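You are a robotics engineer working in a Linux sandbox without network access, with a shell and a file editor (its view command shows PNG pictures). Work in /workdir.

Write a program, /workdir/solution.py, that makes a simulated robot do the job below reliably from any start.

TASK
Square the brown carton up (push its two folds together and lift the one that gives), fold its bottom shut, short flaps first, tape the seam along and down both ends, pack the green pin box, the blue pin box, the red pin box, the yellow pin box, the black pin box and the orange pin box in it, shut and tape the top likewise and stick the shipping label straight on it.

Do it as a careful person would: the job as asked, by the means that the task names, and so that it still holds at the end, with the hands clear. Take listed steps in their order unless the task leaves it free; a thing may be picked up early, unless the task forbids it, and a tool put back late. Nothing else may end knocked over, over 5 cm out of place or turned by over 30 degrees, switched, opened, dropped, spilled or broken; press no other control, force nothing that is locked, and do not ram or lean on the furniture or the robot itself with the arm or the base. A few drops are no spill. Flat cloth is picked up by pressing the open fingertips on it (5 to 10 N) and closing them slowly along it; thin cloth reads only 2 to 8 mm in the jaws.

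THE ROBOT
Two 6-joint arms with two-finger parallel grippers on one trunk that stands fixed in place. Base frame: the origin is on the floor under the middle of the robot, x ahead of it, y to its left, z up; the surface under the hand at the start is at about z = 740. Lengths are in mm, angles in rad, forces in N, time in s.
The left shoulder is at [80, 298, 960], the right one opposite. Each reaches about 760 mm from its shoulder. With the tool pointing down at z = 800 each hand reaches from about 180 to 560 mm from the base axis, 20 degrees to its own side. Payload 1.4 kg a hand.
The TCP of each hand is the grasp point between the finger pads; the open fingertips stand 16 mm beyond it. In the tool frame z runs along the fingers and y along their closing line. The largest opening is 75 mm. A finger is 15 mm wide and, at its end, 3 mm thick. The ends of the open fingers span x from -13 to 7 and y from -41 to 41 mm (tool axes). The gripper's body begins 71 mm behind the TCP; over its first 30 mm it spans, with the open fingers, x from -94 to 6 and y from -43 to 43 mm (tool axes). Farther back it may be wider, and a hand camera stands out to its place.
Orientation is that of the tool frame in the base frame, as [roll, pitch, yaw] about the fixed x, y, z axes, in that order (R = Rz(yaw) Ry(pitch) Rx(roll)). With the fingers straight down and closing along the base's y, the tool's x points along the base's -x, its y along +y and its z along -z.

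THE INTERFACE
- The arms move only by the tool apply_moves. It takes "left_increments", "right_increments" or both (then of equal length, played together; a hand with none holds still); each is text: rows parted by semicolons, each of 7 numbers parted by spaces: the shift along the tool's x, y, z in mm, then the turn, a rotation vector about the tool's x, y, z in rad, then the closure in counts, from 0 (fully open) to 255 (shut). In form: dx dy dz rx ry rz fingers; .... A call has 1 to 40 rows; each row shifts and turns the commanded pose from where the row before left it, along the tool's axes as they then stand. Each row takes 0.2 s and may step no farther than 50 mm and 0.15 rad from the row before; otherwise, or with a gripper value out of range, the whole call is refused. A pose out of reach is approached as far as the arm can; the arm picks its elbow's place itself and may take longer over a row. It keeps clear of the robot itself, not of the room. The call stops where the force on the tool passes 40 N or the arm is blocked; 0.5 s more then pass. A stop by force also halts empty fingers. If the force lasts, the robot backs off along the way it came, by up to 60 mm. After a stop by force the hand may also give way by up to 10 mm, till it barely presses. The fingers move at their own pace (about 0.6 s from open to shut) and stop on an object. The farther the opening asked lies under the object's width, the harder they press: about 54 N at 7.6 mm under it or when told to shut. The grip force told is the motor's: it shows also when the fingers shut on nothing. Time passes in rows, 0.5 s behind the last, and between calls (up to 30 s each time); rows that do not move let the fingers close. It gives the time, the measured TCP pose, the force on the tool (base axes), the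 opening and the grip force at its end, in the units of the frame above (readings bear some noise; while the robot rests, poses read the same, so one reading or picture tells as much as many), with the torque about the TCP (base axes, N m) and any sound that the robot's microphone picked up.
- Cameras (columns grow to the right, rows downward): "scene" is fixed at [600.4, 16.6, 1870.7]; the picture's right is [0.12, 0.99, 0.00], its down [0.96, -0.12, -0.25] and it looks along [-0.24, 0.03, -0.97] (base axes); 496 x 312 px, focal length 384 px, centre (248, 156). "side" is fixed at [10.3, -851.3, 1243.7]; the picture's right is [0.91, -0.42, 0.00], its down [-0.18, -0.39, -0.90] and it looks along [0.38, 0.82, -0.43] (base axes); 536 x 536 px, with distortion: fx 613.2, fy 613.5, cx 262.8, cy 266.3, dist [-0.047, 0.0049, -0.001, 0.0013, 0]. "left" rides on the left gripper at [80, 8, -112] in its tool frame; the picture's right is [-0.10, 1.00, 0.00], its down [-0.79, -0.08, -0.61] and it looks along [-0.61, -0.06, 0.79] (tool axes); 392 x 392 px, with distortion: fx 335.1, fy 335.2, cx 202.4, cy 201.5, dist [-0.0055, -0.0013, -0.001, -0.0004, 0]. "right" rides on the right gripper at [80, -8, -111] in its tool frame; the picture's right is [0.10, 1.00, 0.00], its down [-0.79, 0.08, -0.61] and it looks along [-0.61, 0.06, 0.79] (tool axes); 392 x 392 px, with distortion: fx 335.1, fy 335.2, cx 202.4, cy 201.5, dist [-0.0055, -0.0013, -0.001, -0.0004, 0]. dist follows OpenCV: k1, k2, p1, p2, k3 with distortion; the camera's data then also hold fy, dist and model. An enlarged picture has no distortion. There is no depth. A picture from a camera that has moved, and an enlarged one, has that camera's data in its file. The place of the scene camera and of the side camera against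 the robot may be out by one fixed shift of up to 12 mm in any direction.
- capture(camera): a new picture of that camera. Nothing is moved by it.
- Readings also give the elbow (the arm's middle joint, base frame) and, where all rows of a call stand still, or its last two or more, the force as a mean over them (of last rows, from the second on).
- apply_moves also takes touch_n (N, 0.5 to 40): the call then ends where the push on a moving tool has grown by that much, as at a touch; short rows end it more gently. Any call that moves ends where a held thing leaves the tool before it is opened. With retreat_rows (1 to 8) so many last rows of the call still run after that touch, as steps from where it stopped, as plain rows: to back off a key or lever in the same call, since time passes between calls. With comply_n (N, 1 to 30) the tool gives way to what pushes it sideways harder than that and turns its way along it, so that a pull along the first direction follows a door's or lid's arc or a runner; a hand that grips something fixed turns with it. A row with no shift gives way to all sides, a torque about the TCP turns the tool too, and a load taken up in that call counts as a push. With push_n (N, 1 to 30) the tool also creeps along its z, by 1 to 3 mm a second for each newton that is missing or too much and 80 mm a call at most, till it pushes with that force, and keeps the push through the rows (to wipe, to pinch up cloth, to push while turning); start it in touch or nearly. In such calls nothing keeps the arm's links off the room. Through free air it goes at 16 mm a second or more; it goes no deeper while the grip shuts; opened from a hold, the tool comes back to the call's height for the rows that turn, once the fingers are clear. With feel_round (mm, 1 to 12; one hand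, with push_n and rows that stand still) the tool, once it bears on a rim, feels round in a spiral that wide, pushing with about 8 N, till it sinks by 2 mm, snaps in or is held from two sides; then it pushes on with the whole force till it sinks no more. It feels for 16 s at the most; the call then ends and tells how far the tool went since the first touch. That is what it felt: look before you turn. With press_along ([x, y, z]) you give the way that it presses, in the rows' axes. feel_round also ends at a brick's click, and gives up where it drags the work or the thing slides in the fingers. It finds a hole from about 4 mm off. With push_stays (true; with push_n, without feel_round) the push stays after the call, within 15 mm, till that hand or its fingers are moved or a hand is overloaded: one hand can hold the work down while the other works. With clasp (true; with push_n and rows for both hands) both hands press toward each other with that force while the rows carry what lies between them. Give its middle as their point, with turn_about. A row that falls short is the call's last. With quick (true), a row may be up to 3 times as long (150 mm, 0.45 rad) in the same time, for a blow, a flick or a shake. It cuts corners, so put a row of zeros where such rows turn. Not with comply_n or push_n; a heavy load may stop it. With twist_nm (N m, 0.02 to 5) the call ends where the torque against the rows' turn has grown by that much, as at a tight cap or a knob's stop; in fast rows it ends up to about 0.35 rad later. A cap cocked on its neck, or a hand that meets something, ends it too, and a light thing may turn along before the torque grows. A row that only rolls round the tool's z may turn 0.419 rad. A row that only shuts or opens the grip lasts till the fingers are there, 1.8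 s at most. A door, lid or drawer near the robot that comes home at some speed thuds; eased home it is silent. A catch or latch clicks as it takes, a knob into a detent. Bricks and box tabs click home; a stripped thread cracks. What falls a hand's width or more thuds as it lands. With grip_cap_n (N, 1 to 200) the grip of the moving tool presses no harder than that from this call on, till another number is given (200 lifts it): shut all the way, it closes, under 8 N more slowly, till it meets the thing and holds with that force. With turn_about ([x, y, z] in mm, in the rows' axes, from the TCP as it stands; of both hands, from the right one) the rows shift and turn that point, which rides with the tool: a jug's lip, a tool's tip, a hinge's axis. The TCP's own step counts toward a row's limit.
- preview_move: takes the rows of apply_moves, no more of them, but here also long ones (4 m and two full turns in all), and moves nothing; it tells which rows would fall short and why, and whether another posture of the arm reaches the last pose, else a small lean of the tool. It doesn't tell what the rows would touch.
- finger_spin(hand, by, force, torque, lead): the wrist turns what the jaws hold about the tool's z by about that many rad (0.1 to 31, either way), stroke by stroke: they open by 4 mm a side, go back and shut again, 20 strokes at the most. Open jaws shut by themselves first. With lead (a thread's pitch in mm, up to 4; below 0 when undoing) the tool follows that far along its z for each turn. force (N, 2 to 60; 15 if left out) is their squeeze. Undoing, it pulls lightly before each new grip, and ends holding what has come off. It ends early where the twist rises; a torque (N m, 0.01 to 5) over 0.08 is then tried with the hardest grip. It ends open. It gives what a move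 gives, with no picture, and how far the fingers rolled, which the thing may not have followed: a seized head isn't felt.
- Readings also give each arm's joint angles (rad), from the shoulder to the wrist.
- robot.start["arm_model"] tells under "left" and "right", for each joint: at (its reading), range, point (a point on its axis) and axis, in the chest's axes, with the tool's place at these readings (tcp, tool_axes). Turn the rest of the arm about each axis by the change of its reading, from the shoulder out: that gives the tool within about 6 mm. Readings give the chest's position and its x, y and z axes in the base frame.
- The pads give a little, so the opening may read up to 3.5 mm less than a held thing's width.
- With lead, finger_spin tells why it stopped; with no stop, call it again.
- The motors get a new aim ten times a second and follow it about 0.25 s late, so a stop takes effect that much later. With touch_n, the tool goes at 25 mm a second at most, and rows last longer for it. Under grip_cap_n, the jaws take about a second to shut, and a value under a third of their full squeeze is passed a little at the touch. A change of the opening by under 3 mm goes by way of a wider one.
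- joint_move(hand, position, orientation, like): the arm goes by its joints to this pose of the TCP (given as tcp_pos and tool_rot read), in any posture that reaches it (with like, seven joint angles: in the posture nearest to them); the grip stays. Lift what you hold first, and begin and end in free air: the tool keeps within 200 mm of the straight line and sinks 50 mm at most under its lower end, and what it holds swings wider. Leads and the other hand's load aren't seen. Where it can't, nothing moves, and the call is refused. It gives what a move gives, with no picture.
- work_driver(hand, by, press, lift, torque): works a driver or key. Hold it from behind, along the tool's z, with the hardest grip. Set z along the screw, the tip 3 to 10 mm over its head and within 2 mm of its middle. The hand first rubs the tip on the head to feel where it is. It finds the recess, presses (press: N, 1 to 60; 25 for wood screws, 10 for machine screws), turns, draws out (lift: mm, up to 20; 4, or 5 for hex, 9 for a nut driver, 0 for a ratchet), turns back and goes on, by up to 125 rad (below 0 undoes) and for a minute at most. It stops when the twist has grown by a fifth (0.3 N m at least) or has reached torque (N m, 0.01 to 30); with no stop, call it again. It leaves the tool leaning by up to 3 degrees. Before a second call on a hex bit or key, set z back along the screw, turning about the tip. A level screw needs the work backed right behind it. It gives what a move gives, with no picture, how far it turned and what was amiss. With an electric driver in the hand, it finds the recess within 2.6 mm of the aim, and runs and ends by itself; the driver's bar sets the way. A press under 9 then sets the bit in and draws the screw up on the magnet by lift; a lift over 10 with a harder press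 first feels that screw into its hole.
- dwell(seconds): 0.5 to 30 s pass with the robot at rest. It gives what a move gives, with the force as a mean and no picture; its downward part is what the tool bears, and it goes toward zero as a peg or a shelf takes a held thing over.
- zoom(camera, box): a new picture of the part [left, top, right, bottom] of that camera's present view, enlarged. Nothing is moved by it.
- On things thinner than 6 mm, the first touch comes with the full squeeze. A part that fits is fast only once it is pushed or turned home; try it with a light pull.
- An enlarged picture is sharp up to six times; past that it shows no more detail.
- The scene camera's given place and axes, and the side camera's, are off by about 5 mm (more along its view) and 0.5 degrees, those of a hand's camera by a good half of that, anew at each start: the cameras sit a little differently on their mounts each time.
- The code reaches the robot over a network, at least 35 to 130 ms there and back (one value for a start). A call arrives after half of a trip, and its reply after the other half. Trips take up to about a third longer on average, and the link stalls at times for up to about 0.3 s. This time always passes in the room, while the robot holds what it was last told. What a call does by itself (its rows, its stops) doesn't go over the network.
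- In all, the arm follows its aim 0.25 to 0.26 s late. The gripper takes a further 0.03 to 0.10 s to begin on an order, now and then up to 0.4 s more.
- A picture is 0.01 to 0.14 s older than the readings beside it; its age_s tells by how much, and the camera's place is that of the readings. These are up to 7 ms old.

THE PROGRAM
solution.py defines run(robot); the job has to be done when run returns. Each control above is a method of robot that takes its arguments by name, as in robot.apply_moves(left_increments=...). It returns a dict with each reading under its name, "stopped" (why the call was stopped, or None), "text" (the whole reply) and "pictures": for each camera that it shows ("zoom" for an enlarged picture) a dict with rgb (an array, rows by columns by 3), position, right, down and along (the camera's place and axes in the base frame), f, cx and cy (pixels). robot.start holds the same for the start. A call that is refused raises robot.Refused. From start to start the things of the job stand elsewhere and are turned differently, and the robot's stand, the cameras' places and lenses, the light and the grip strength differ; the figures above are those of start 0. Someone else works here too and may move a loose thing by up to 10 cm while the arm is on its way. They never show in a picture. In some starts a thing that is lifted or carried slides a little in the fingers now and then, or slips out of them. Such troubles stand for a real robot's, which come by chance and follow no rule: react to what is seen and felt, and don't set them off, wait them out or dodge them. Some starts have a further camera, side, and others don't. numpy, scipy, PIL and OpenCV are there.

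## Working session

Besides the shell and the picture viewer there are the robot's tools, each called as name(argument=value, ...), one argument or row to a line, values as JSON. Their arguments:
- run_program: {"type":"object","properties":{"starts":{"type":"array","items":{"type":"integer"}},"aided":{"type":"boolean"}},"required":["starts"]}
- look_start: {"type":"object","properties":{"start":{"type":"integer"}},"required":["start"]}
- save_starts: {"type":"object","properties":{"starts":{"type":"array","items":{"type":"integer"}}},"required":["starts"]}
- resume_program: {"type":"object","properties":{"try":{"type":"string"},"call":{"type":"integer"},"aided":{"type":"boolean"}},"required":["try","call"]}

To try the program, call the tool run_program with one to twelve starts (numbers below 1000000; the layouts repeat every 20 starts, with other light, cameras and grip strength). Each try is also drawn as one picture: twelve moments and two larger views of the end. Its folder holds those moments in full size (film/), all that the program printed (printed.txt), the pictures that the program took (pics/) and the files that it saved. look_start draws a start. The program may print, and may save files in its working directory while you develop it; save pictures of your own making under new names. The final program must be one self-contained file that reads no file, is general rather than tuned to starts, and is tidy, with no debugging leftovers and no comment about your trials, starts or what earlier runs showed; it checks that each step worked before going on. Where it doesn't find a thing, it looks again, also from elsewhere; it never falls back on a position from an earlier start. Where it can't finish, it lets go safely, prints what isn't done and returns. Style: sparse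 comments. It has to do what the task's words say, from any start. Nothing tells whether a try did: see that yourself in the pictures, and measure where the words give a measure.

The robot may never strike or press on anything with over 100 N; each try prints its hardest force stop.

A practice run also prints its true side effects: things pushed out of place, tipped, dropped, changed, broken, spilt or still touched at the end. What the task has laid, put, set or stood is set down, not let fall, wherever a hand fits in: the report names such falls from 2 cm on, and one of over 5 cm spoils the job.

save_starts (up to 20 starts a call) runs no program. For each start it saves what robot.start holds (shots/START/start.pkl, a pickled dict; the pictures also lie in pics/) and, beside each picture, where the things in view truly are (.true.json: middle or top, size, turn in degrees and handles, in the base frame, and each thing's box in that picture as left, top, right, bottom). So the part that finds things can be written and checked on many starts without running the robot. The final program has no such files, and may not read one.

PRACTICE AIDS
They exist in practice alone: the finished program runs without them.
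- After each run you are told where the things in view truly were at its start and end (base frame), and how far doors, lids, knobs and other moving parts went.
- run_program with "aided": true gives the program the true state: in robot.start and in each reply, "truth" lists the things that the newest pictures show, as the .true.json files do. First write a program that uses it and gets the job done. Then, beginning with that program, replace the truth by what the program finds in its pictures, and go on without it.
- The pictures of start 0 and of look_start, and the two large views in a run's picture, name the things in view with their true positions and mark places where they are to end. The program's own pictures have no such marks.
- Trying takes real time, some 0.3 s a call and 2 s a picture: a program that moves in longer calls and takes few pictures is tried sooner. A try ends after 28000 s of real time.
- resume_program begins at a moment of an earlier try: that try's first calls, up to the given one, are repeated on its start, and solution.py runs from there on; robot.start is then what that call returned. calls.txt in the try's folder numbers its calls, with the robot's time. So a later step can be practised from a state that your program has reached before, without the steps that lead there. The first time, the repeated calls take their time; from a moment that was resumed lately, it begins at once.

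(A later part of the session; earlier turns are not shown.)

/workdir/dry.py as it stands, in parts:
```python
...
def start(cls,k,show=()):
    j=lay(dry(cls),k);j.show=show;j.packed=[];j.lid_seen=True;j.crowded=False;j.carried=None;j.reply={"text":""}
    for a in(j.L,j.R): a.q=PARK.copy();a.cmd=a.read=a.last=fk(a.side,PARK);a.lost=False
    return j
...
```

```bash
cd /workdir && cat src/h_tape.py
```

```text
TAIL, END_LEAN = 52.0, 52.0
ON_WALL, ON_TOP, IN_AIR = vec(0.5, 0, 0.6), vec(0.5, 0.6, 0), vec(0.6, 0.6, 0.6)


class Taping(Carton):
    def gun_on(self, top, s, h, lean):
        """The tool with the gun's roller s along the seam and h over the top, the handle leaning forward."""
        aside, lean = np.interp(lean, [30, END_LEAN], [0, self.aside]), rad(lean)
        nose, back = -unit([aside, math.sin(lean), math.cos(lean)]), Z * math.sin(lean) - Y * math.cos(lean)
        return self.carton @ pose(np.column_stack([nose, back, np.cross(nose, back)]), [0, s, top + h]) @ self.grasp

    def clear_mast(self):
        """Leans the gun's handle aside where the arm would come too near the robot's mast at the seam's end."""
        R, self.aside = self.R, 0.0
        room = outside(R.balls(R.ik(self.gun_on(self.top, 130, 0, END_LEAN))), [MAST])
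        self.aside = np.clip((6 - room) / 200, 0, 0.07)

    def roll(self, s, h, lean, force=(0, 0), free=IN_AIR, **options):
        """Moves the roller, pressing along and up; what it lags by in the free directions is added to the next move."""
        R, C, roller = self.R, self.carton, inv(self.grasp)[:3, 3]
        R.push(C[:3, :3] @ vec(0, *force), roller)
        self.move({R: shifted(self.gun_on(self.top, s, h, lean), C[:3, :3] @ self.lag)}, **{"step": 6, **options})
        place = R.where(C, roller) - self.top * Z
        self.lag = np.clip(self.lag + free * (vec(0, s, h) - place), -14, 14)
        self.note("roll", s, h, place, self.lag, self.heard.count("rip"))
        return place

    def pinning(self, poses):
        """Where the left fingertips can press on the far flap while the gun passes these poses."""
        L, R = self.L, self.R
        passing = np.vstack([R.balls(R.ik(T)) for T in poses])
        passing[np.arange(len(passing)) % (len(passing) // len(poses)) > 27, 3] -= 30

        def hand(option, up=0.0):
            v, inward, along, turn = option
            return self.carton @ tip([62, v, self.top + up], vec(-inward, -along, -1), rz(rad(turn)) @ Y)

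        def worth(option, floor):
            value = min(1.0, min(L.margin(hand(option, up)) for up in (0, 30)) / 0.12)
            if value > floor:
                value = min(value, (between(L.balls(L.ik(hand(option))), passing) - 15) / 45)
            if value > floor:
                value = min(value, self.ease(L, [hand(option, up) for up in (0, 34)], ("arm", "carton"), floor))
            return value

        option, ease = best_of(itertools.product((20, -20, 55, -60, 90), (0.5, 0.8, 1.1, 1.5, 1.9), (0.4, 0.8, 0, 1.3, -0.3),
                                                 (0, 45, -45, -90, 90)), worth)
        self.note("clasp", option, ease)
        return hand(option), hand(option, 30)

    def pin(self):
        """The left hand makes way for the gun and holds the carton down by its far edge."""
        L = self.L
        L.push()
        self.move({L: shifted(L.aim, self.carton[:3, :3] @ vec(0, 15, 22))}, step=12)
        L.fingers = 255
        pin, over = self.pinning([self.gun_on(self.top, *e) for e in (
            (-55, 12, 14), (0, 12, 20), (50, 12, 32), (105, 12, END_LEAN), (128, 5, END_LEAN), (128, -TAIL, END_LEAN),
            (133, -TAIL, 36))])
        self.travel({L: over})
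        self.move({L: pin}, step=10)
        L.push(-22 * Z)
        self.move({L: pin}, rest=2)

    def start_strip(self):
        """Feels for the top, then lays tape up the right end wall and onto the seam. Corners are passed unloaded."""
        R = self.R
        self.lag = np.zeros(3)
        R.push()
        self.travel({R: self.gun_on(self.top, -100, 70, 12)})
        self.move({R: self.gun_on(self.top, -92, 26, 12)}, step=10)
        self.settle(R)
        self.roll(-92, 12, 12, (0, -1.5), ON_TOP, step=4, rest=1)
        above = self.roll(-92, 12, 12, (0, -2), ON_TOP, rest=1)[2] - 11.5
        need(abs(above) < 12, "the roller did not meet the flaps")
        self.grasp = shifted(self.grasp, -above * X)
        for s, h in ((-100, 28), (-145, 20), (-145, -TAIL)):
            self.roll(s, h, 12, step=14, free=IN_AIR * (h < 0))
        self.heard = ""
        self.roll(-127, -TAIL, 12, free=ON_WALL)
        self.lag[1] = 0
        wall = self.roll(-125, -TAIL, 12, (6.5, 0), ON_WALL, rest=3)[1]
        self.carton = shifted(self.carton, (wall + 123.5) * self.carton[:3, 1])
        self.roll(-125, -38, 12, (6.5, 1.5), ON_WALL, step=4)
        self.heard = self.heard.replace("snap", "")
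        for h in (-25, -13):
            self.roll(-125, h, 12, (6.5, 1.5), ON_WALL, step=4)
        self.note("wall")
        for s, h, force, free in ((-125, -13, (3, 0.7), ON_WALL), (-125, -13, (0.3, 0), ON_WALL), (-124, 6, (0, 0), ON_WALL),
                                  (-114, 15, (0, 0), IN_AIR), (-104, 15, (0, 0), IN_AIR)):
            self.roll(s, h, 12, force, free)
        self.lag[2] = 0
        self.roll(-104, 12, 12, (0, -2), ON_TOP)
        self.roll(-104, 12, 12, (0, -6.5), ON_TOP, rest=2)
        for s in (-80, -55):
            self.roll(s, 12, 12, (1, -6.5), ON_TOP)
        need("snap" not in self.heard and self.heard.count("rip") > 2, "the tape did not take")

    def end_strip(self):
        """Runs on along the seam and down the left end wall, and tips the blade onto the tape."""
        for s, lean in ((-15, 18), (25, 26), (55, 38), (80, 50), (93, END_LEAN), (103, END_LEAN)):
            self.roll(s, 12, lean, (0.9, -6.5), ON_TOP, step=7)
        self.note("laid")
        for s, h, force, free in ((103, 12, (0.4, -3), ON_TOP), (103, 12, (0, -0.3), ON_TOP), (120, 12, (0, 0), ON_TOP),
                                  (130, 2, (0, 0), IN_AIR), (130, -10, (0, 0), IN_AIR)):
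            self.roll(s, h, END_LEAN, force, free)
        self.lag[1] = 0
        self.roll(127, -10, END_LEAN, (-2, 0), ON_WALL)
        self.roll(127, -10, END_LEAN, (-6.5, 0), ON_WALL, rest=2)
        for h in (-26, -42):
            self.roll(127, h, END_LEAN, (-6.5, -1.3), ON_WALL, step=4)
        whole = "snap" not in self.heard and self.heard.count("rip") > 10
        self.heard = ""
        self.roll(127, -TAIL - 2, END_LEAN, (-6.5, -1.3), ON_WALL, step=4)
        self.note("down")
        for lean in (42, 36, 30):
            if "snap" not in self.heard or lean == 42:
                self.roll(127, -TAIL, lean, (-4, 0), ON_WALL, turn=0.05, rest=2)
        whole &= "snap" in self.heard
        self.roll(138, -TAIL, 36)
        self.roll(150, -10, 22, step=14)
        self.roll(150, 60, 5, step=20)
        self.R.push()
        self.note("ended", whole)
        need(whole, "the tape did not come off in one piece")

    def tape(self, top):
        """The left hand is holding both long flaps down."""
        L, self.top, self.aside = self.L, top, 0.0
        self.take_gun([self.taping_grasp])
        self.start_strip()
        self.clear_mast()
        self.note("started", self.aside)
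        self.pin()
        self.end_strip()
        L.push()
        self.move({L: shifted(L.aim, 30 * Z)})
        self.park(L)

    def seal(self, hinge, v, shape, shut):
        """Shuts the flaps and tapes them; after a mishap it goes on from the flaps that are bent by then."""
        self.bent, self.barred = 0, False

        def step(attempt):
            if attempt:
                self.ready_gun()
            if self.bent:
                self.locate(ajar_edges(hinge), least=0.19)
                if max(np.divide(gap_between(self.carton, self.work_spot), (22, rad(9)))) > 1:
                    self.slide_to(self.work_spot, hinge - 30)
                    self.locate(ajar_edges(hinge), least=0.19)
                self.shut_longs(hinge, v, False)
            else:
                self.draw_to(self.work_spot, shape)
                shut()
            self.check_shut(hinge)
            self.tape(hinge + 3)

        self.persist(step, 7)
        self.put_gun_down()

    def seal_bottom(self):
        self.seal(HINGE_INVERTED, 40, CREASED, self.shut_bottom)

    def seal_top(self):
        self.seal(HINGE_UPRIGHT, 85, UPRIGHT_OPEN, self.shut_top)
```

```bash
cd /workdir && sed -n 60,104p runs/076_start164/log.txt | cut -c1-150; echo ......; sed -n 290,328p runs/076_start164/log.txt | cut -c1-150
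```

```text
370s #204 roll -145 -52.00 [1.9 -143.3 -50.2] [0.1 -2.5 -1.1] 0 
372s #205 roll -127 -52.00 [4.3 -132.5 -48.0] [-2.1 -2.5 -3.5] 0 
373s #206 roll -125 -52.00 [0.4 -125.8 -50.2] [-2.3 0.0 -4.5] 1 
375s #207 roll -125 -38 [0.8 -122.6 -42.0] [-2.7 0.0 -2.1] 1 
376s #208 roll -125 -25 [-0.0 -122.8 -28.3] [-2.7 0.0 -0.1] 2 
378s #209 roll -125 -13 [-0.1 -123.2 -13.4] [-2.6 0.0 0.1] 3 
378s #209 wall 
378s #210 roll -125 -13 [-0.5 -123.5 -13.4] [-2.4 0.0 0.3] 3 
379s #211 roll -125 -13 [-0.7 -124.3 -13.9] [-2.0 0.0 0.9] 3 
381s #212 roll -124 6 [0.1 -125.4 5.2] [-2.1 0.0 1.3] 3 
382s #213 roll -114 15 [-1.0 -115.8 9.0] [-1.5 1.1 4.9] 3 
383s #214 roll -104 15 [0.4 -104.8 14.2] [-1.7 1.5 5.4] 3 
384s #215 roll -104 12 [-2.5 -102.2 11.9] [-0.5 0.4 0.0] 3 
386s #216 roll -104 12 [-1.8 -102.1 11.7] [0.4 -0.7 0.0] 4 
387s #217 roll -80 12 [1.4 -80.5 11.7] [-0.3 -0.4 0.0] 5 
389s #218 roll -55 12 [-0.4 -53.3 11.8] [-0.1 -1.4 0.0] 6 
389s #218 started 0.00 
390s #219 clasp (90,1.10,1.30,0) 1.00 
398s #223 roll -15 12 [-0.6 -10.3 11.6] [0.2 -4.2 0.0] 8 
400s #224 roll 25 12 [2.9 29.1 12.0] [-1.2 -6.7 0.0] 9 
403s #225 roll 55 12 [-1.1 50.7 10.8] [-0.7 -4.1 0.0] 10 
405s #226 roll 80 12 [-3.0 72.9 10.3] [0.8 0.1 0.0] 11 
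407s #227 roll 93 12 [-1.4 91.3 10.3] [1.5 1.1 0.0] 12 
408s #228 roll 103 12 [-0.7 102.8 10.6] [1.8 1.3 0.0] 13 
408s #228 laid 
409s #229 roll 103 12 [-1.3 102.3 10.6] [2.5 1.7 0.0] 13 
410s #230 roll 103 12 [-2.6 100.8 11.5] [3.8 3.0 0.0] 13 
411s #231 roll 120 12 [0.5 116.7 11.8] [3.5 5.0 0.0] 13 
412s #232 roll 130 2 [-1.0 127.4 1.8] [4.2 6.6 0.1] 13 
414s #233 roll 130 -10 [1.9 135.2 -4.8] [3.0 3.5 -3.0] 13 
415s #234 roll 127 -10 [-0.7 129.4 -15.5] [3.4 0.0 0.3] 13 
416s #235 roll 127 -10 [-3.6 127.1 -14.9] [5.2 0.0 3.2] 14 
   SOUND 236 ['heard: rip, snap']
417s #236 roll 127 -26 [-22.3 65.1 7.5] [14.0 0.0 -14.0] 15 
420s #237 roll 127 -42 [-22.0 45.0 7.0] [14.0 0.0 -14.0] 15 
421s #238 roll 127 -54.00 [-23.8 39.2 6.3] [14.0 0.0 -14.0] 0 
421s #238 down 
423s #239 roll 127 -52.00 [-20.3 32.6 6.7] [14.0 0.0 -14.0] 0 
425s #240 roll 127 -52.00 [-17.9 26.7 4.6] [14.0 0.0 -14.0] 0 
427s #241 roll 127 -52.00 [-12.7 22.2 1.5] [14.0 0.0 -14.0] 0 
429s #242 roll 138 -52.00 [-5.6 53.7 -0.4] [14.0 14.0 -14.0] 0 
431s #243 roll 150 -10 [11.0 162.8 -21.6] [7.4 6.3 -7.0] 1 
433s #244 roll 150 60 [6.9 158.5 49.9] [3.2 1.2 -0.9] 1 
433s #245 ended False C[278, -208, 869] yaw-58 tilt90 backW=92 gun[277, -53, 1112] yaw-86 tilt88 lbf=95 leftW=88
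433s #247 failed the tape did not come off in one piece C[278, -208, 869] yaw-58 tilt90 backW=92 gun[277, -53, 1112] yaw-86 tilt88 lbf=95 leftW=88 box
......
1299s #761 wall 
1300s #762 roll -125 -13 [1.8 -122.1 -12.2] [-5.7 0.0 -3.0] 3 
1301s #763 roll -125 -13 [-0.9 -124.1 -13.8] [-5.3 0.0 -2.5] 3 
1302s #764 roll -124 6 [-3.8 -122.6 -0.2] [-3.4 0.0 1.2] 3 
1304s #765 roll -114 15 [-3.7 -111.9 10.8] [-1.2 -1.3 3.7] 3 
1304s #766 roll -104 15 [-1.1 -104.5 14.9] [-0.5 -1.0 3.8] 3 
1306s #767 roll -104 12 [-2.2 -102.1 11.1] [0.6 -2.1 0.0] 4 
1307s #768 roll -104 12 [-1.6 -103.0 11.0] [1.4 -2.7 0.0] 4 
1308s #769 roll -80 12 [2.6 -79.6 12.0] [0.1 -2.9 0.0] 5 
1310s #770 roll -55 12 [0.9 -54.6 12.2] [-0.4 -3.2 0.0] 6 
1310s #770 started 0.03 
1311s #771 clasp (55,1.90,1.30,-45) 1.00 
1319s #775 roll -15 12 [2.1 -8.4 11.7] [-1.4 -7.1 0.0] 8 
1322s #776 roll 25 12 [2.9 28.0 11.9] [-2.9 -8.9 0.0] 9 
1324s #777 roll 55 12 [1.9 53.2 10.5] [-3.8 -7.9 0.0] 10 
1327s #778 roll 80 12 [-2.5 75.0 9.4] [-2.6 -4.9 0.0] 11 
1328s #779 roll 93 12 [-0.6 89.3 8.7] [-2.3 -2.6 0.0] 12 
1329s #780 roll 103 12 [1.3 103.5 9.0] [-3.0 -2.9 0.0] 13 
1329s #780 laid 
1330s #781 roll 103 12 [-0.5 103.2 9.1] [-2.7 -3.1 0.0] 13 
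1331s #782 roll 103 12 [-1.7 101.0 9.8] [-1.9 -1.8 0.0] 13 
1332s #783 roll 120 12 [-0.8 116.3 9.2] [-1.5 0.4 0.0] 13 
1334s #784 roll 130 2 [-3.7 127.2 -0.8] [0.7 2.1 1.7] 13 
1335s #785 roll 130 -10 [-1.9 130.9 -10.3] [1.9 1.6 1.8] 13 
1336s #786 roll 127 -10 [-3.0 129.1 -10.0] [3.4 0.0 1.8] 13 
1337s #787 roll 127 -10 [-2.9 126.0 -5.1] [4.8 0.0 -1.1] 14 
   SOUND 788 ['heard: snap']
1339s #788 roll 127 -26 [-25.3 60.1 6.9] [14.0 0.0 -14.0] 14 
1341s #789 roll 127 -42 [-27.6 38.3 6.6] [14.0 0.0 -14.0] 14 
1342s #790 roll 127 -54.00 [-29.2 33.5 6.1] [14.0 0.0 -14.0] 0 
1342s #790 down 
1344s #791 roll 127 -52.00 [-23.1 29.4 2.3] [14.0 0.0 -14.0] 0 
1346s #792 roll 127 -52.00 [-17.9 26.4 -1.6] [14.0 0.0 -14.0] 0 
1348s #793 roll 127 -52.00 [-10.7 24.5 -4.5] [14.0 0.0 -14.0] 0 
1350s #794 roll 138 -52.00 [1.0 62.3 -6.2] [13.4 14.0 -14.0] 0 
1352s #795 roll 150 -10 [18.9 167.7 -16.5] [2.1 3.4 -10.1] 1 
1353s #796 roll 150 60 [1.4 157.1 43.6] [1.2 -0.9 -0.3] 1 
1353s #797 ended False C[412, -136, 790] yaw-61 tilt90 gun[277, -79, 1028] yaw-87 tilt88 leftW=88
1353s #799 failed the tape did not come off in one piece C[412, -136, 790] yaw-61 tilt90 gun[277, -79, 1028] yaw-87 tilt88 leftW=88 box[402, -218, 762
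```

```bash
cd /workdir && sed -n 352,392p runs/076_start164/log.txt | cut -c1-130; echo ......; sed -n 200,238p runs/076_start174/log.txt | cut -c1-130
```

```text
1482s #858 roll -125 -25 [2.0 -123.6 -24.1] [-2.2 0.0 -0.1] 2 
1483s #859 roll -125 -13 [2.2 -123.6 -12.9] [-3.3 0.0 -0.1] 3 
1483s #859 wall 
1484s #860 roll -125 -13 [1.7 -122.5 -12.2] [-4.1 0.0 -0.6] 3 
1485s #861 roll -125 -13 [1.1 -125.0 -12.6] [-4.6 0.0 -0.8] 3 
1486s #862 roll -124 6 [-3.8 -123.0 -0.7] [-2.8 0.0 3.2] 3 
1488s #863 roll -114 15 [-3.4 -117.3 12.4] [-0.7 2.0 4.7] 3 
1489s #864 roll -104 15 [0.4 -106.3 17.2] [-0.9 3.3 3.4] 3 
1490s #865 roll -104 12 [-1.0 -103.5 11.6] [-0.4 3.0 0.0] 4 
1491s #866 roll -104 12 [-1.4 -103.7 11.9] [0.3 2.8 0.0] 4 
1493s #867 roll -80 12 [1.5 -76.9 12.1] [-0.5 1.0 0.0] 5 
1494s #868 roll -55 12 [0.2 -54.5 12.0] [-0.6 0.7 0.0] 6 
1494s #868 started 0.02 
1495s #869 clasp (55,0.80,0.80,0) 1.00 
1503s #873 roll -15 12 [-1.2 -10.1 12.5] [-0.0 -2.3 0.0] 8 
1506s #874 roll 25 12 [-0.1 27.4 11.8] [0.1 -3.7 0.0] 9 
1508s #875 roll 55 12 [-1.8 54.2 10.1] [0.9 -3.2 0.0] 10 
1511s #876 roll 80 12 [-2.9 78.4 9.1] [2.4 -2.2 0.0] 11 
1512s #877 roll 93 12 [-1.5 92.5 9.2] [3.1 -1.9 0.0] 12 
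1513s #878 roll 103 12 [-0.5 102.5 9.4] [3.3 -1.6 0.0] 13 
1513s #878 laid 
1514s #879 roll 103 12 [-1.6 102.2 9.4] [4.1 -1.1 0.0] 13 
1515s #880 roll 103 12 [-2.4 101.0 10.5] [5.3 0.1 0.0] 13 
1516s #881 roll 120 12 [0.4 116.8 10.9] [5.1 2.0 0.0] 13 
1517s #882 roll 130 2 [-0.3 125.5 2.7] [5.3 4.7 -0.4] 13 
1519s #883 roll 130 -10 [-1.0 131.4 -9.5] [5.9 3.9 -0.7] 13 
1520s #884 roll 127 -10 [-2.0 131.0 -11.6] [6.9 0.0 0.2] 13 
1521s #885 roll 127 -10 [-1.3 128.1 -7.1] [7.5 0.0 -1.5] 14 
   SOUND 886 ['heard: snap']
1523s #886 roll 127 -26 [-27.6 61.9 7.8] [14.0 0.0 -14.0] 14 
1525s #887 roll 127 -42 [-28.5 43.2 6.9] [14.0 0.0 -14.0] 14 
1526s #888 roll 127 -54.00 [-33.9 34.8 6.8] [14.0 0.0 -14.0] 0 
1526s #888 down 
1528s #889 roll 127 -52.00 [-29.0 27.9 4.2] [14.0 0.0 -14.0] 0 
1530s #890 roll 127 -52.00 [-23.9 23.7 0.8] [14.0 0.0 -14.0] 0 
1532s #891 roll 127 -52.00 [-17.2 20.4 -3.4] [14.0 0.0 -14.0] 0 
1534s #892 roll 138 -52.00 [-7.4 55.7 -5.4] [14.0 14.0 -14.0] 0 
1536s #893 roll 150 -10 [13.7 167.1 -19.3] [5.8 3.8 -8.4] 1 
1538s #894 roll 150 60 [5.0 154.8 48.6] [2.7 0.9 -1.6] 1 
1538s #895 ended False C[412, -137, 790] yaw-61 tilt90 gun[279, -79, 1031] yaw-85 tilt87 leftW=88
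1538s #897 failed the tape did not come off in one piece C[412, -137, 790] yaw-61 tilt90 gun[279, -79, 1031] yaw-85 tilt88 leftW=8
......
951s #580 roll -125 -13 [2.0 -122.1 -13.1] [-2.7 0.0 2.6] 4 
951s #580 wall 
952s #581 roll -125 -13 [2.2 -122.0 -11.0] [-3.8 0.0 1.4] 4 
953s #582 roll -125 -13 [-0.0 -123.8 -11.5] [-3.8 0.0 0.4] 4 
954s #583 roll -124 6 [-6.9 -122.3 -2.9] [-0.3 0.0 5.8] 4 
956s #584 roll -114 15 [-5.8 -112.6 9.2] [3.2 -0.9 9.3] 4 
957s #585 roll -104 15 [-2.9 -101.4 11.8] [4.9 -2.4 11.2] 4 
958s #586 roll -104 12 [0.6 -104.0 11.3] [4.6 -2.4 0.0] 4 
959s #587 roll -104 12 [3.0 -105.4 12.7] [3.2 -1.6 0.0] 5 
961s #588 roll -80 12 [5.9 -80.2 11.8] [0.2 -1.5 0.0] 6 
963s #589 roll -55 12 [4.8 -55.0 12.5] [-2.2 -1.5 0.0] 7 
963s #589 started 0.00 
964s #590 clasp (55,0.80,0.80,0) 1.00 
971s #594 roll -15 12 [2.1 -11.8 12.6] [-3.2 -3.4 0.0] 9 
974s #595 roll 25 12 [-1.2 25.1 13.3] [-2.7 -3.5 0.0] 10 
977s #596 roll 55 12 [-4.7 46.3 11.3] [-0.3 1.8 0.0] 10 
979s #597 roll 80 12 [-8.9 73.6 9.6] [4.1 5.6 0.0] 10 
981s #598 roll 93 12 [-4.4 91.5 9.7] [6.3 6.5 0.0] 10 
   SOUND 599 ['heard: snap, rip']
982s #599 roll 103 12 [-0.1 102.0 9.7] [6.4 7.1 0.0] 11 
982s #599 laid 
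983s #600 roll 103 12 [1.0 103.5 10.8] [5.9 6.8 0.0] 11 
984s #601 roll 103 12 [1.9 104.4 11.1] [5.0 5.9 0.0] 11 
985s #602 roll 120 12 [3.1 120.6 10.1] [3.4 5.6 0.0] 11 
986s #603 roll 130 2 [-0.4 128.9 0.9] [3.6 6.2 0.6] 11 
987s #604 roll 130 -10 [3.2 134.4 -7.6] [1.7 3.6 -0.8] 11 
988s #605 roll 127 -10 [1.7 132.0 -13.5] [0.8 0.0 1.3] 11 
990s #606 roll 127 -10 [1.6 129.7 -10.9] [0.0 0.0 1.8] 12 
991s #607 roll 127 -26 [-0.4 129.3 -23.5] [0.3 0.0 0.3] 12 
993s #608 roll 127 -42 [-1.3 128.8 -43.4] [0.9 0.0 1.2] 12 
994s #609 roll 127 -54.00 [-1.3 129.1 -55.7] [1.6 0.0 2.2] 0 
994s #609 down 
   SOUND 610 ['heard: snap']
996s #610 roll 127 -52.00 [-2.6 129.6 -55.2] [2.9 0.0 4.2] 0 
998s #611 roll 138 -52.00 [-0.5 136.4 -52.6] [3.2 1.0 4.5] 0 
999s #612 roll 150 -10 [-2.2 147.2 -12.7] [4.5 2.7 6.1] 0 
1001s #613 roll 150 60 [3.4 154.6 57.8] [2.5 -0.1 7.4] 0 
1001s #614 ended False C[437, -82, 790] yaw-56 tilt90 gun[301, -39, 1044] yaw-62 tilt89 leftW=88
1001s #616 failed the tape did not come off in one piece C[437, -82, 790] yaw-56 tilt90 gun[301, -39, 1044] yaw-62 tilt89 leftW=88
```

```bash
cd /workdir && sed -n 232,240p runs/076_start164/calls.txt | cut -c1-600; echo; sed -n 786,790p runs/076_start164/calls.txt | cut -c1-600; cat src/b_motion.py
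```

```text
232 412.3 s apply_moves
233 413.5 s apply_moves
234 414.6 s apply_moves
235 416.0 s apply_moves
236 417.4 s apply_moves
237 419.9 s apply_moves
238 421.1 s apply_moves
239 423.4 s apply_moves
240 425.2 s apply_moves

786 1335.5 s apply_moves
787 1336.9 s apply_moves
788 1338.8 s apply_moves
789 1341.0 s apply_moves
790 1342.3 s apply_moves


PLAY = rad([0.17, 0.06, 0.03, 0.03, 0.06, 0.08])
FLEX = vec(0.04, 0.04, 0.05, 0.055, 0.055, 0.03)
PLATFORM = (pose(None, [0, 0, 825]), vec(161, 428, 31))
MAST = (pose(None, [-22, 0, 1200]), vec(32, 32, 330))
TIP = vec(0, 0, 16)
PARK = vec(-0.9, -0.45, 1.85, 1.1, 1.57, 0)


class Failed(Exception):
    pass


def need(condition, trouble):
    if not condition:
        raise Failed(trouble)


def succeeds(step, *arguments):
    try:
        step(*arguments)
        return True
    except Failed:
        return False


class Arm:
    """One arm. Poses handed in and out are true ones; the motors' frame differs by the joint offsets."""

    def __init__(self, name, start):
        self.name, self.side = name, 1 if name == "right" else -1
        self.offset, self.bias, self.way = np.zeros((3, 6))
        self.shift = np.zeros(3)
        self.fingers, self.loads, self.held = 0, {}, None
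        self.q = None
        self.take(start)
        self.cmd, self.last, self.lost, self.home = self.read.copy(), None, True, self.q
        self.nominal_mount = self.mount = inv(self.read) @ camera_pose(start["pictures"][name])

    def take(self, reply):
        n = self.name
        self.read = pose(Rotation.from_euler("xyz", reply[n + "_tool_rot"]).as_matrix(), reply[n + "_tcp_pos"])
        q = np.array(reply[n + "_joint angles"])[[0, 1, 3, 4, 5, 6]]
        if self.q is not None:
            self.way = np.clip(self.way + (q - self.q) / 0.003, -1, 1)
        self.q = q
        self.force = np.array(reply.get(n + "_mean force", reply[n + "_force"]), float)
        self.gap, self.squeeze = reply[n + "_finger_gap"], reply[n + "_gripper_force"]

    def fk(self, q):
        return shifted(fk(self.side, q), self.shift)

    def ik(self, T):
        return ik(self.side, shifted(T, -self.shift))[0]

    @property
    def strain(self):
        return ik(self.side, self.cmd)[0] - self.q

    @property
    def links(self):
        """Joint angles beyond the gears' play and give, without the offsets."""
        return self.q - PLAY * self.way - FLEX * self.strain

    @property
    def now(self):
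        return self.fk(self.links + self.offset)

    @property
    def aim(self):
        return self.last if self.last is not None else self.now

    def give(self, q):
        """How far the joints yield to the loads: each a force that the hand exerts, and its point in the tool."""
        if not self.loads:
            return np.zeros(6)
        T, points, ways = chain(self.side, q)
        torque = sum((np.cross(at(T, p) - points, f) * ways).sum(1) for f, p in self.loads.values())
        return torque / STIFFNESS * (1 + FLEX)

    def motor(self, T):
        q = self.ik(T)
        q = q - self.offset + self.bias + self.give(q)
        return fk(self.side, np.clip(q, Q_LOW + 0.004, Q_HIGH - 0.004))

    def margin(self, T):
        q, m = ik(self.side, shifted(T, -self.shift))
        q = q - self.offset
        return min(m + 0.03, (q - Q_LOW).min(), (Q_HIGH - q).min())

    def push(self, force=None, point=TIP):
        """Sets the force that the next moves are to exert."""
        self.loads.pop("push", None)
        if force is not None:
            self.loads["push"] = np.asarray(force, float), point

    def where(self, frame, point=TIP):
        return at(inv(frame) @ self.now, point)

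    def balls(self, q=None):
        q = self.q + self.offset if q is None else q
        return body(self.side, q, 75 * (1 - self.fingers / 255), self.held) + np.r_[self.shift, 0]

    def own_room(self, q):
        """How far the arm is, at these motor angles, from where the robot refuses to go nearer to itself."""
        links, hull = body(self.side, q)[:15], placed(fk(self.side, q), HULL)
        return min(outside(np.vstack([links[4:], hull]), [PLATFORM]), between(hull, links[:5]) - 6)


def camera_pose(picture):
    R = np.array([picture["right"], picture["down"], picture["along"]], float).T
    return pose(Rotation.from_matrix(R).as_matrix(), picture["position"])


def counts(opening):
    return int(round(min(255, max(0, 255 * (1 - opening / 75)))))


class Motion:
    def __init__(self, robot):
        self.robot = robot
        self.L, self.R = Arm("left", robot.start), Arm("right", robot.start)
        self.reply, self.heard = robot.start, ""
        self.blocks = {"table": [block(pose(), 0, 1000, -1000, 1000, TABLE - 100, TABLE)],
                       "leaflet": [block(pose(ry(0.42), [560, 0, 850]), -25, 25, -330, 330, -200, 200)]}

    def took(self, reply):
        self.reply = reply
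        self.L.take(reply)
        self.R.take(reply)
        self.heard += "".join(line for line in reply["text"].splitlines() if line.startswith("heard"))

    def other(self, arm):
        return self.L if arm is self.R else self.R

    def play(self, plans, **options):
        """Sends motor poses, a row each. Returns why it stopped, or None."""
        total = len(next(iter(plans.values())))
        for first in range(0, total, 40):
            text = {}
            for arm, poses in plans.items():
                rows, last = [], arm.cmd
                for T in poses[first:first + 40]:
                    D = inv(last) @ T
                    rows.append(" ".join(f"{v:.5f}" for v in [*D[:3, 3], *rotvec(D[:3, :3])]) + f" {arm.fingers}")
                    last = T
                text[arm.name + "_increments"] = ";".join(rows)
            self.took(self.robot.apply_moves(**text, **options))
            stopped = self.reply["stopped"]
            for arm in (self.L, self.R):
                part = plans[arm][first:first + 40] if arm in plans else [arm.cmd]
                if stopped:
                    arm.cmd = arm.read if "measured one" in stopped else nearest_on([arm.cmd] + part, arm.read)
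                    arm.last = arm.last if arm not in plans and not arm.loads else None
                else:
                    arm.cmd = part[-1]
                arm.lost |= bool(stopped) or arm.name + " hand out of reach" in self.reply["text"]
            if stopped:
                return stopped
        return None

    def move(self, paths, step=30.0, turn=0.1, rest=0, **options):
        """Straight lines through true poses; the arms pass their waypoints together."""
        paths = {arm: [p] if isinstance(p, np.ndarray) else list(p) for arm, p in paths.items()}
        count = max(len(p) for p in paths.values())
        paths = {arm: [arm.aim] + p + p[-1:] * (count - len(p)) for arm, p in paths.items()}
        plans = {arm: [] for arm in paths}
        for k in range(count):
            gaps = np.array([gap_between(p[k], p[k + 1]) for p in paths.values()])
            n = max(1, math.ceil(max(gaps[:, 0].max() / step, gaps[:, 1].max() / turn) - 1e-6))
            for arm, p in paths.items():
                plans[arm] += [arm.motor(blend(p[k], p[k + 1], (i + 1) / n)) for i in range(n)]
        for arm, p in paths.items():
            plans[arm] = eased(arm, arm.motor(p[0]), plans[arm])
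        stopped = self.play(refined({arm: p + p[-1:] * rest for arm, p in plans.items()}), **options)
        for arm, p in paths.items():
            arm.last = None if stopped else p[-1]
        need(not stopped or "touch_n" in options, stopped)
        return stopped

    def hold(self, *arms, rows=2, **options):
        return self.play({arm: [arm.cmd] * rows for arm in arms}, **options)

    def grip(self, arms, opening, **options):
        arms = [arms] if isinstance(arms, Arm) else arms
        for arm in arms:
            arm.fingers = counts(opening)
        return self.hold(*arms, rows=1, **options)

    def settle(self, *arms, tolerance=1.8, tries=3):
        """Trims the joint commands until the readings match the aims; for free air."""
        for _ in range(tries):
            off = {arm: arm.aim for arm in arms
                   if max(np.divide(gap_between(arm.now, arm.aim), (1, 0.01))) > tolerance}
            if not off:
                return
            for arm, T in off.items():
                arm.bias = np.clip(arm.bias + 0.9 * (arm.ik(T) - arm.links - arm.offset), -0.2, 0.2)
            self.move(off)

    def room(self, arm, q, ignore=(), other=None):
        """Least distance of the arm, at these joint angles, from all that it could meet."""
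        balls = arm.balls(q)
        gaps = [outside(balls[4:], self.things(ignore) + [MAST]), arm.own_room(q - arm.offset) - 5]
        if arm.held is not None:
            load = balls[-len(arm.held):]
            gaps += [outside(load, [PLATFORM]) + 10, between(load, np.vstack([balls[:5], [60, -300 * arm.side, 900, 50]]))]
        if "arm" not in ignore:
            gaps.append(between(balls, self.other(arm).balls() if other is None else other) - 30)
        return min(gaps)

    def things(self, ignore=()):
        return [b for name, parts in self.blocks.items() if name not in ignore for b in parts]

    def ease(self, arm, poses, ignore=("arm",), floor=-math.inf):
        """1 where all poses are well within reach and clear, below 0 where one isn't; gives up under floor."""
        ease = min(1.0, min(arm.margin(T) for T in poses) / 0.3)
        for T in poses:
            if ease <= floor:
                break
            ease = min(ease, self.room(arm, arm.ik(T), ignore) / 20)
        return ease

    def route(self, arm, goal, ignore=()):
        """Joint waypoints to the goal that keep clear of everything."""
        first = arm.ik(arm.aim)
        ends = [min(18, self.room(arm, q, ignore) - 3) for q in (first, goal)]

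        def shortfall(qs):
            worst = 0
            for a, b in zip(qs, qs[1:]):
                for q in np.linspace(a, b, 2 + int(abs(b - a).max() / 0.09))[1:]:
                    wanted = min(18, *(e + 40 * abs(q - end).max() for e, end in zip(ends, (first, goal))))
                    worst = max(worst, wanted - self.room(arm, q, ignore))
                    if worst > least:
                        return worst
            return worst

        def raised(q, by):
            return np.clip(q + by * vec(0, -0.9, 0.25, 0.4, 0, 0), Q_LOW + 0.05, Q_HIGH - 0.05)

        rng = np.random.default_rng(0)
        middle = (first + goal) / 2
        options = [[], [raised(middle, 0.3)], [raised(first, 0.3), raised(goal, 0.3)], [raised(middle, 0.6)],
                   [raised(first, 0.6), raised(goal, 0.6)], [raised(first, 0.3), PARK, raised(goal, 0.3)]]
        options += [[np.clip(raised(middle, 0.4) + rng.normal(0, 0.2 + k / 150, 6), Q_LOW + 0.1, Q_HIGH - 0.1)]
                    for k in range(60)]
        best, least = None, math.inf
        for via in options:
            if all(abs(ik(arm.side, fk(arm.side, q))[0] - q).max() < 1e-3 for q in via):
                lack = shortfall([first] + via + [goal])
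                if lack < least:
                    best, least = via, lack
                if lack <= 0:
                    break
        return [first] + best + [goal]

    def travel(self, goals, rate=0.12, ignore=()):
        """Goes by the joints, through free air, to poses or joint angles."""
        goals = {arm: T if T.ndim == 2 else arm.fk(T) for arm, T in goals.items()}
        plans = {}
        for arm, T in goals.items():
            self.resume(arm)
            qs = self.route(arm, arm.ik(T), ignore + (("arm",) if len(goals) > 1 else ()))
            path = [q for a, b in zip(qs, qs[1:]) for q in np.linspace(a, b, 2 + int(abs(b - a).max() / rate))[1:]]
            if arm.held is None:
                arm.bias = np.zeros(6)
            plans[arm] = eased(arm, arm.motor(arm.aim), [arm.motor(arm.fk(q)) for q in path])
        count = max(len(p) for p in plans.values())
        stopped = self.play(refined({arm: p + p[-1:] * (count - len(p)) for arm, p in plans.items()}))
        for arm, T in goals.items():
            arm.last = None if stopped else T
        need(not stopped, stopped)

    def resume(self, arm):
        """After a stop the commanded pose is known only roughly; this sets it anew."""
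        if arm.lost:
            T = arm.motor(arm.now)
            try:
                self.took(self.robot.joint_move(hand=arm.name, position=list(T[:3, 3]),
                                                orientation=list(Rotation.from_matrix(T[:3, :3]).as_euler("xyz"))))
                arm.cmd, arm.last, arm.lost = T, None, False
            except self.robot.Refused:
                pass

    def park(self, *arms):
        away = {arm: PARK for arm in arms if arm.last is None or abs(arm.ik(arm.last) - PARK).max() > 0.01}
        if away:
            self.travel(away)

    def rise(self, arm, height):
        """Straight up, or as nearly so as the arm reaches."""
        arm.last, now = None, arm.now
        inward = unit((vec(60, -300 * arm.side, 0) - now[:3, 3]) * [1, 1, 0])
        for share, back in itertools.product((1, 0.5), (0, 0.25, 0.5)):
            T = shifted(now, share * height * (Z + back * inward))
            if arm.margin(T) > min(0.12, arm.margin(now)):
                succeeds(self.move, {arm: T}) or succeeds(self.move, {arm: T})
                return

    def withdraw(self, *arms):
        """After a mishap: eases off, opens any grip, rises and parks."""
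        for arm in arms:
            arm.loads, arm.held, arm.bias, arm.last = {}, None, np.zeros(6), None
            if arm.squeeze > 5 and arm.fingers > 225:
                self.grip(arm, min(75, arm.gap + 14))
        carton = self.blocks.get("carton", [])
        for arm in arms:
            if abs(arm.q + arm.offset - PARK).max() > 0.3:
                rims = [T[2, 3] + half[2] for T, half in carton if outside(arm.balls()[15:], carton) < 0]
                self.rise(arm, np.clip(max(rims + [TABLE + 180]) + 35 - arm.now[2, 3], 50, 150))
            succeeds(self.park, arm) or succeeds(self.park, arm)

    def persist(self, step, tries=3):
        """Tries a step anew, from a fresh look, where it fails."""
        for attempt in range(tries):
            try:
                return step(attempt)
            except Failed as trouble:
                self.note("failed", str(trouble)[:90])
                if attempt == tries - 1:
                    raise
                self.withdraw(self.R, self.L)

    def note(self, *a):
        pass

    def holds(self, arm, width, tolerance=4.0):
        return abs(arm.gap - width) < tolerance


def best_of(options, worth):
    """The best option and its worth; worth gets the best so far, to give up early."""
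    best, most = None, -math.inf
    for option in options:
        value = worth(option, most)
        if value > most:
            best, most = option, value
    return best, most


def eased(arm, first, poses, rows=5):
    """Spreads a change of trim or load over the first rows."""
    jump = ik(arm.side, arm.cmd)[0] - ik(arm.side, first)[0]
    rows = min(rows, len(poses))
    return [fk(arm.side, ik(arm.side, T)[0] + jump * (1 - (i + 1) / rows)) if i + 1 < rows else T
            for i, T in enumerate(poses)]


def refined(plans):
    """Splits rows that are too long for the robot."""
    out = {arm: [] for arm in plans}
    last = {arm: arm.cmd for arm in plans}
    for k in range(len(next(iter(plans.values())))):
        gaps = np.array([gap_between(last[arm], p[k]) for arm, p in plans.items()])
        n = max(1, math.ceil(max(gaps[:, 0].max() / 48, gaps[:, 1].max() / 0.145)))
        for arm, p in plans.items():
            out[arm] += [blend(last[arm], p[k], (i + 1) / n) for i in range(n)]
            last[arm] = p[k]
    return out


def nearest_on(poses, T):
    """The pose on a polyline of poses that is nearest to T."""
    best, least = poses[0], math.inf
    for A, B in zip(poses, poses[1:]):
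        d = np.r_[B[:3, 3] - A[:3, 3], 100 * rotvec(B[:3, :3] @ A[:3, :3].T)]
        e = np.r_[T[:3, 3] - A[:3, 3], 100 * rotvec(T[:3, :3] @ A[:3, :3].T)]
        s = min(1.0, max(0.0, d @ e / (d @ d + 1e-9)))
        miss = np.linalg.norm(e - s * d)
        if miss < least:
            best, least = blend(A, B, s), miss
    return best
```

```bash
cd /workdir && cp solution.py bak/built_1610.py && cat > solution.py <<'E'
def run(robot):
    print(robot.start["text"])
    from PIL import Image
    for c in ("scene","side"):
        try:
            r=robot.capture(camera=c)
        except Exception as e: print(e)
    robot.zoom(camera="scene", box=[170,80,330,240])
E
```

```text
(no output)
```

resume_program(
  try="076_start164",
  call=236,
)

```text
start 164: the program ran to its end; ended at 418 s after 3 calls; force stops 0; side effects: pk carton back bottom is still touched; pk gun is still touched; picture: runs/077_start164/film.png
truly, at the start (base frame, mm): brown carton middle [304.0, -27.0, 742.0], turned -82.0 degrees; pin box middle [208.0, 188.0, 755.0], turned 95.0 degrees; brown carton inside top [262.0, -33.0, 823.0], turned -82.0 degrees; pin box middle [288.0, 354.0, 755.0], turned 60.0 degrees; pin box middle [316.0, 188.0, 755.0], turned 138.0 degrees; pin box middle [529.0, 259.0, 755.0], turned -24.0 degrees; pin box middle [435.0, 201.0, 755.0], turned -101.0 degrees; pin box middle [562.0, 366.0, 755.0], turned -151.0 degrees; shipping label middle [413.0, -562.0, 815.0], turned -109.0 degrees; brown carton left wall middle [300.0, 3.0, 748.0], turned to 2.0 degrees (shut 90.0, open 0.0); brown carton left bottom flap middle [215.0, -9.0, 748.0], turned to 0.0 degrees (shut 90.0, open 0.0); brown carton front bottom flap middle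 [216.0, -39.0, 742.0], turned to 0.0 degrees (shut 90.0, open 0.0); brown carton left top flap middle [384.0, 15.0, 748.0], turned to 0.0 degrees (shut 90.0, open 0.0); brown carton front top flap middle [392.0, -15.0, 742.0], turned to 0.0 degrees (shut 90.0, open 0.0); brown carton back wall middle [326.0, -185.0, 751.0], turned to 178.0 degrees (shut 90.0, open 0.0); brown carton back bottom flap middle [238.0, -198.0, 751.0], turned to 0.0 degrees (shut 90.0, open 0.0)
truly, at the end (base frame, mm): brown carton middle [277.0, -208.0, 869.0], turned -58.0 degrees; pin box middle [208.0, 188.0, 755.0], turned 95.0 degrees; brown carton inside top [346.0, -164.0, 911.0], turned -58.0 degrees; pin box middle [288.0, 354.0, 755.0], turned 60.0 degrees; pin box middle [316.0, 188.0, 755.0], turned 138.0 degrees; pin box middle [529.0, 259.0, 755.0], turned -24.0 degrees; pin box middle [435.0, 201.0, 755.0], turned -101.0 degrees; pin box middle [562.0, 366.0, 755.0], turned -151.0 degrees; shipping label middle [413.0, -562.0, 815.0], turned -109.0 degrees; red tape gun middle [247.0, -15.0, 1035.0], turned -71.0 degrees; brown carton left bottom flap middle [309.0, -108.0, 910.0], turned to 94.7 degrees (shut 90.0, open 0.0); brown carton left wall middle [289.0, -72.0, 869.0], turned to 87.6 degrees (shut 90.0, open 0.0); brown carton back bottom flap middle [385.0, -148.0, 917.0], turned to 90.4 degrees (shut 90.0, open 0.0); brown carton back wall middle [419.0, -126.0, 869.0], turned to 92.4 degrees (shut 90.0, open 0.0); brown carton front bottom flap middle [312.0, -186.0, 917.0], turned to 90.4 degrees (shut 90.0, open 0.0); brown carton left top flap middle [289.0, -72.0, 784.0], turned to 0.0 degrees (shut 90.0, open 0.0)
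truly, parts that move: brown carton left wall turns from 90 (shut) to 0 (open) degrees: 2 at the start, 2 to 99.6 on the way, 87.6 at the end; brown carton left bottom flap turns from 90 (shut) to 0 (open) degrees: 0 at the start, 0 to 172 on the way, 94.7 at the end; brown carton front bottom flap turns from 90 (shut) to 0 (open) degrees: 0 at the start, -7.7 to 90.4 on the way, 90.4 at the end; brown carton left top flap turns from 90 (shut) to 0 (open) degrees: 0 at the start, 0 to 0 on the way, 0 at the end; brown carton front top flap turns from 90 (shut) to 0 (open) degrees: 0 at the start, -1.3 to 2.3 on the way, 2.3 at the end; brown carton back wall turns from 90 (shut) to 0 (open) degrees: 178 at the start, 45 to 178 on the way, 92.4 at the end; brown carton back bottom flap turns from 90 (shut) to 0 (open) degrees: 0 at the start, -22.6 to 90.5 on the way, 90.4 at the end; brown carton right bottom flap turns from 90 (shut) to 0 (open) degrees: -0 at the start, -0 to 171.2 on the way, 95.4 at the end
t: 417.4
left_tcp_pos: [352.8, -41.9, 925.6]
left_tool_rot: [-2.194, 0.45, 2.59]
left_force: [0.7, -0.5, 22.3]
left_moment: [-0.22, 0.13, -0.01]
left_finger_gap: 0.0
left_gripper_force: 41.7
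left_joint angles: [0.559, 0.545, 0.0, 1.621, 0.518, 0.625, 0.009]
left_elbow: [196.2, 217.0, 1186.0]
right_tcp_pos: [216.9, 36.2, 1045.2]
right_tool_rot: [-1.63, 0.552, -1.429]
right_force: [-0.4, -0.2, -2.2]
right_moment: [0.2, 0.07, 0.01]
right_finger_gap: 22.0
right_gripper_force: 55.0
right_joint angles: [1.606, 0.127, 0.0, 2.178, -0.382, 2.995, -0.67]
right_elbow: [56.3, -246.0, 1221.0]
right joints allow a turn about the tool's z of: [2.793, -1.396]
chest position: [-0.2, -0.0, 960.0]
chest axes: [[1.0, 0.0, 0.0002], [0.0, 1.0, 0.0], [-0.0002, 0.0, 1.0]]
heard: rip, snap
```

```bash
cd /workdir && cp bak/built_1610.py solution.py && sed -n 1,150p src/a_kin.py; cat stub_all.py; ls runs/076_start164 | head -30; grep -n "work_spot" src/*.py | head -20
```

```text
"""Squares a flat carton, closes and tapes it round six pin boxes and labels it."""
import copy
import itertools
import math

import cv2
import numpy as np
from scipy.optimize import minimize
from scipy.spatial.transform import Rotation

TABLE = 740.0
X, Y, Z = np.eye(3)
DOWN = np.diag([-1.0, 1.0, -1.0])
Q_LOW = np.array([-2.583, -1.535, 0.035, -1.535, 0.035, -2.059])
Q_HIGH = np.array([3.019, 2.059, 3.054, 1.535, 3.106, 2.059])
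WRIST_TO_TCP = np.array([44.0, 0.0, 166.3])
STIFFNESS = np.array([80.0, 80.0, 80.0, 10.2, 10.2, 10.2]) * 1000
rad, deg = np.radians, np.degrees


def vec(*a):
    return np.array(a, float)


def unit(v):
    return np.asarray(v, float) / np.linalg.norm(v)


def rot(v):
    return cv2.Rodrigues(np.asarray(v, float))[0]


def rotvec(R):
    v = vec(R[2, 1] - R[1, 2], R[0, 2] - R[2, 0], R[1, 0] - R[0, 1]) / 2
    s, c = math.sqrt(v @ v), (R[0, 0] + R[1, 1] + R[2, 2] - 1) / 2
    return v * math.atan2(s, c) / max(s, 1e-12) if c > -0.9 else Rotation.from_matrix(R).as_rotvec()


def rx(a):
    c, s = math.cos(a), math.sin(a)
    return np.array([[1, 0, 0], [0, c, -s], [0, s, c]])


def ry(a):
    c, s = math.cos(a), math.sin(a)
    return np.array([[c, 0, s], [0, 1, 0], [-s, 0, c]])


def rz(a):
    c, s = math.cos(a), math.sin(a)
    return np.array([[c, -s, 0], [s, c, 0], [0, 0, 1]])


def wrap(a, period=2 * math.pi):
    return (a + period / 2) % period - period / 2


def pose(R=None, p=(0, 0, 0)):
    T = np.eye(4)
    if R is not None:
        T[:3, :3] = R
    T[:3, 3] = p
    return T


def inv(T):
    return pose(T[:3, :3].T, -T[:3, :3].T @ T[:3, 3])


def at(T, points):
    return np.asarray(points, float) @ T[:3, :3].T + T[:3, 3]


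def shifted(T, d):
    return pose(T[:3, :3], T[:3, 3] + d)


def blend(A, B, s):
    turn = rotvec(A[:3, :3].T @ B[:3, :3])
    return pose(A[:3, :3] @ rot(turn * s), A[:3, 3] + s * (B[:3, 3] - A[:3, 3]))


def gap_between(A, B):
    return np.linalg.norm(B[:3, 3] - A[:3, 3]), np.linalg.norm(rotvec(A[:3, :3].T @ B[:3, :3]))


def axes(z, x):
    """Rotation with the given z axis and its x axis as near to x as can be."""
    z = unit(z)
    x = unit(np.asarray(x, float) - z * np.dot(x, z))
    return np.array([x, z[[1, 2, 0]] * x[[2, 0, 1]] - z[[2, 0, 1]] * x[[1, 2, 0]], z]).T


def yaw_of(T):
    return math.atan2(T[1, 0], T[0, 0])


def chain(side, q):
    """Tool pose, and a point on and the direction of each joint axis. side: +1 right, -1 left."""
    base = vec(60, -300 * side, 960)
    A = rz(side * q[0])
    shoulder = base + 20 * A[:, 0]
    elbow = shoulder + A @ ry(q[1]) @ vec(0, 0, 264)
    pitch = elbow + A @ ry(q[1] + q[2] - math.pi / 2) @ vec(245, 0, 60)
    B = A @ ry(q[1] + q[2] + q[3] - math.pi)
    wrist = pitch - 74 * B[:, 2]
    R = B @ rx(-side * (q[4] - math.pi / 2)) @ rz(-side * q[5]) @ DOWN
    points = np.array([base, shoulder, elbow, pitch, wrist, wrist])
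    ways = np.array([side * Z, A[:, 1], A[:, 1], A[:, 1], -side * B[:, 0], side * R[:, 2]])
    return pose(R, wrist + R @ WRIST_TO_TCP), points, ways


def fk(side, q):
    return chain(side, q)[0]


def ik(side, T):
    """Joint angles (elbow up) and their least margin to a limit in rad; below 0 out of reach."""
    R = T[:3, :3]
    w = T[:3, 3] - R @ WRIST_TO_TCP - vec(60, -300 * side, 960)
    az = math.atan2(w[1], w[0])
    M = rz(-az) @ R @ DOWN
    phi = math.atan2(M[0, 2], M[2, 2])
    lean = -math.asin(max(-1.0, min(1.0, M[1, 2])))
    roll = math.atan2(M[1, 0], M[1, 1])
    r = math.hypot(w[0], w[1]) - 20 + 74 * math.sin(phi)
    h = w[2] + 74 * math.cos(phi)
    upper, fore = 264.0, math.hypot(245, 60)
    c = (r * r + h * h - upper ** 2 - fore ** 2) / (2 * upper * fore)
    bend = math.acos(max(-1.0, min(1.0, c)))
    q2 = math.atan2(r, h) - math.atan2(fore * math.sin(bend), upper + fore * math.cos(bend))
    q3 = bend + math.atan2(60, 245)
    q = vec(side * az, q2, q3, wrap(phi + math.pi - q2 - q3), math.pi / 2 - side * lean, -side * roll)
    margin = min((q - Q_LOW).min(), (Q_HIGH - q).min(), bend - 0.25 if c < 1 else -0.25 - (c - 1))
    return q, margin


def tip(point, z, x, back=16.0):
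    """Tool pose with the fingertips at a point."""
    R = axes(z, x)
    return pose(R, np.asarray(point, float) - back * R[:, 2])


HAND = np.array([[-68, 0, -90, 44], [-20, 0, -90, 44], [-44, 0, -135, 40], [-32, 0, -52, 26], [-12, 0, -20, 14],
                 [40, 0, -110, 10], [87, 0, -120, 20]], float)
# The hand as the robot itself keeps it clear of its body.
HULL = np.array([[-52, 0, -72, 43], [-25, 0, -84, 40], [-43, 0, -139, 31], [-89, 0, -113, 11], [81, 0, -121, 19]]
                + [[x, s * y, z, r] for s in (-1, 1)
                   for x, y, z, r in ((-1, 35, 9, 10), (-18, 26, -32, 32), (-80, 47, -62, 19), (-8, 43, -56, 23))], float)
LINKS = np.vstack([np.linspace(*np.eye(6)[[a, a + 1]], n) for a, n in ((0, 7), (2, 5))] + [[0, 0, 0, 0.4, 0.6, 0], np.eye(6)[4:]])
exec(open('/workdir/dev.py').read())
ALL=['calibrate','park_gun','clear_work_spot','square','stand_inverted','fold_bottom_shorts','seal_bottom','stand_upright','pack','seal_top','ready_label','stick_label','return_gun']
def run(robot):
    stages(robot,Labelling,ALL,pics=('ended','wiped'),truths=('carried','near90','gripped','put','far80'),quiet=('way',),cks=('shut',))
calls.txt
ck_calibrate.pkl
ck_clear_work_spot.pkl
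ck_fold_bottom_shorts.pkl
ck_pack.pkl
ck_park_gun.pkl
ck_ready_label.pkl
ck_return_gun.pkl
ck_seal_bottom.pkl
ck_seal_top.pkl
ck_shut179.pkl
ck_shut277.pkl
ck_shut730.pkl
ck_shut828.pkl
ck_shut927.pkl
ck_square.pkl
ck_stand_inverted.pkl
ck_stand_upright.pkl
ck_stick_label.pkl
film
film.png
h_above_1072.pkl
h_above_186.pkl
h_above_192.pkl
h_above_284.pkl
h_above_290.pkl
h_above_38.pkl
h_above_737.pkl
h_above_745.pkl
h_above_835.pkl
src/f_gun.py:54:        self.work_spot = level(x, y, TABLE, rad(yaw))
src/f_gun.py:67:        carton = [block(self.work_spot, -83, 83, -113, 113, 0, 200)]
src/h_tape.py:151:                if max(np.divide(gap_between(self.carton, self.work_spot), (22, rad(9)))) > 1:
src/h_tape.py:152:                    self.slide_to(self.work_spot, hinge - 30)
src/h_tape.py:156:                self.draw_to(self.work_spot, shape)
src/i_pack.py:177:    def clear_work_spot(self):
src/i_pack.py:203:                self.draw_to(self.work_spot, UPRIGHT_OPEN)
src/z_run.py:6:             ("make room for the carton", job.clear_work_spot), ("square the carton up", job.square),
```

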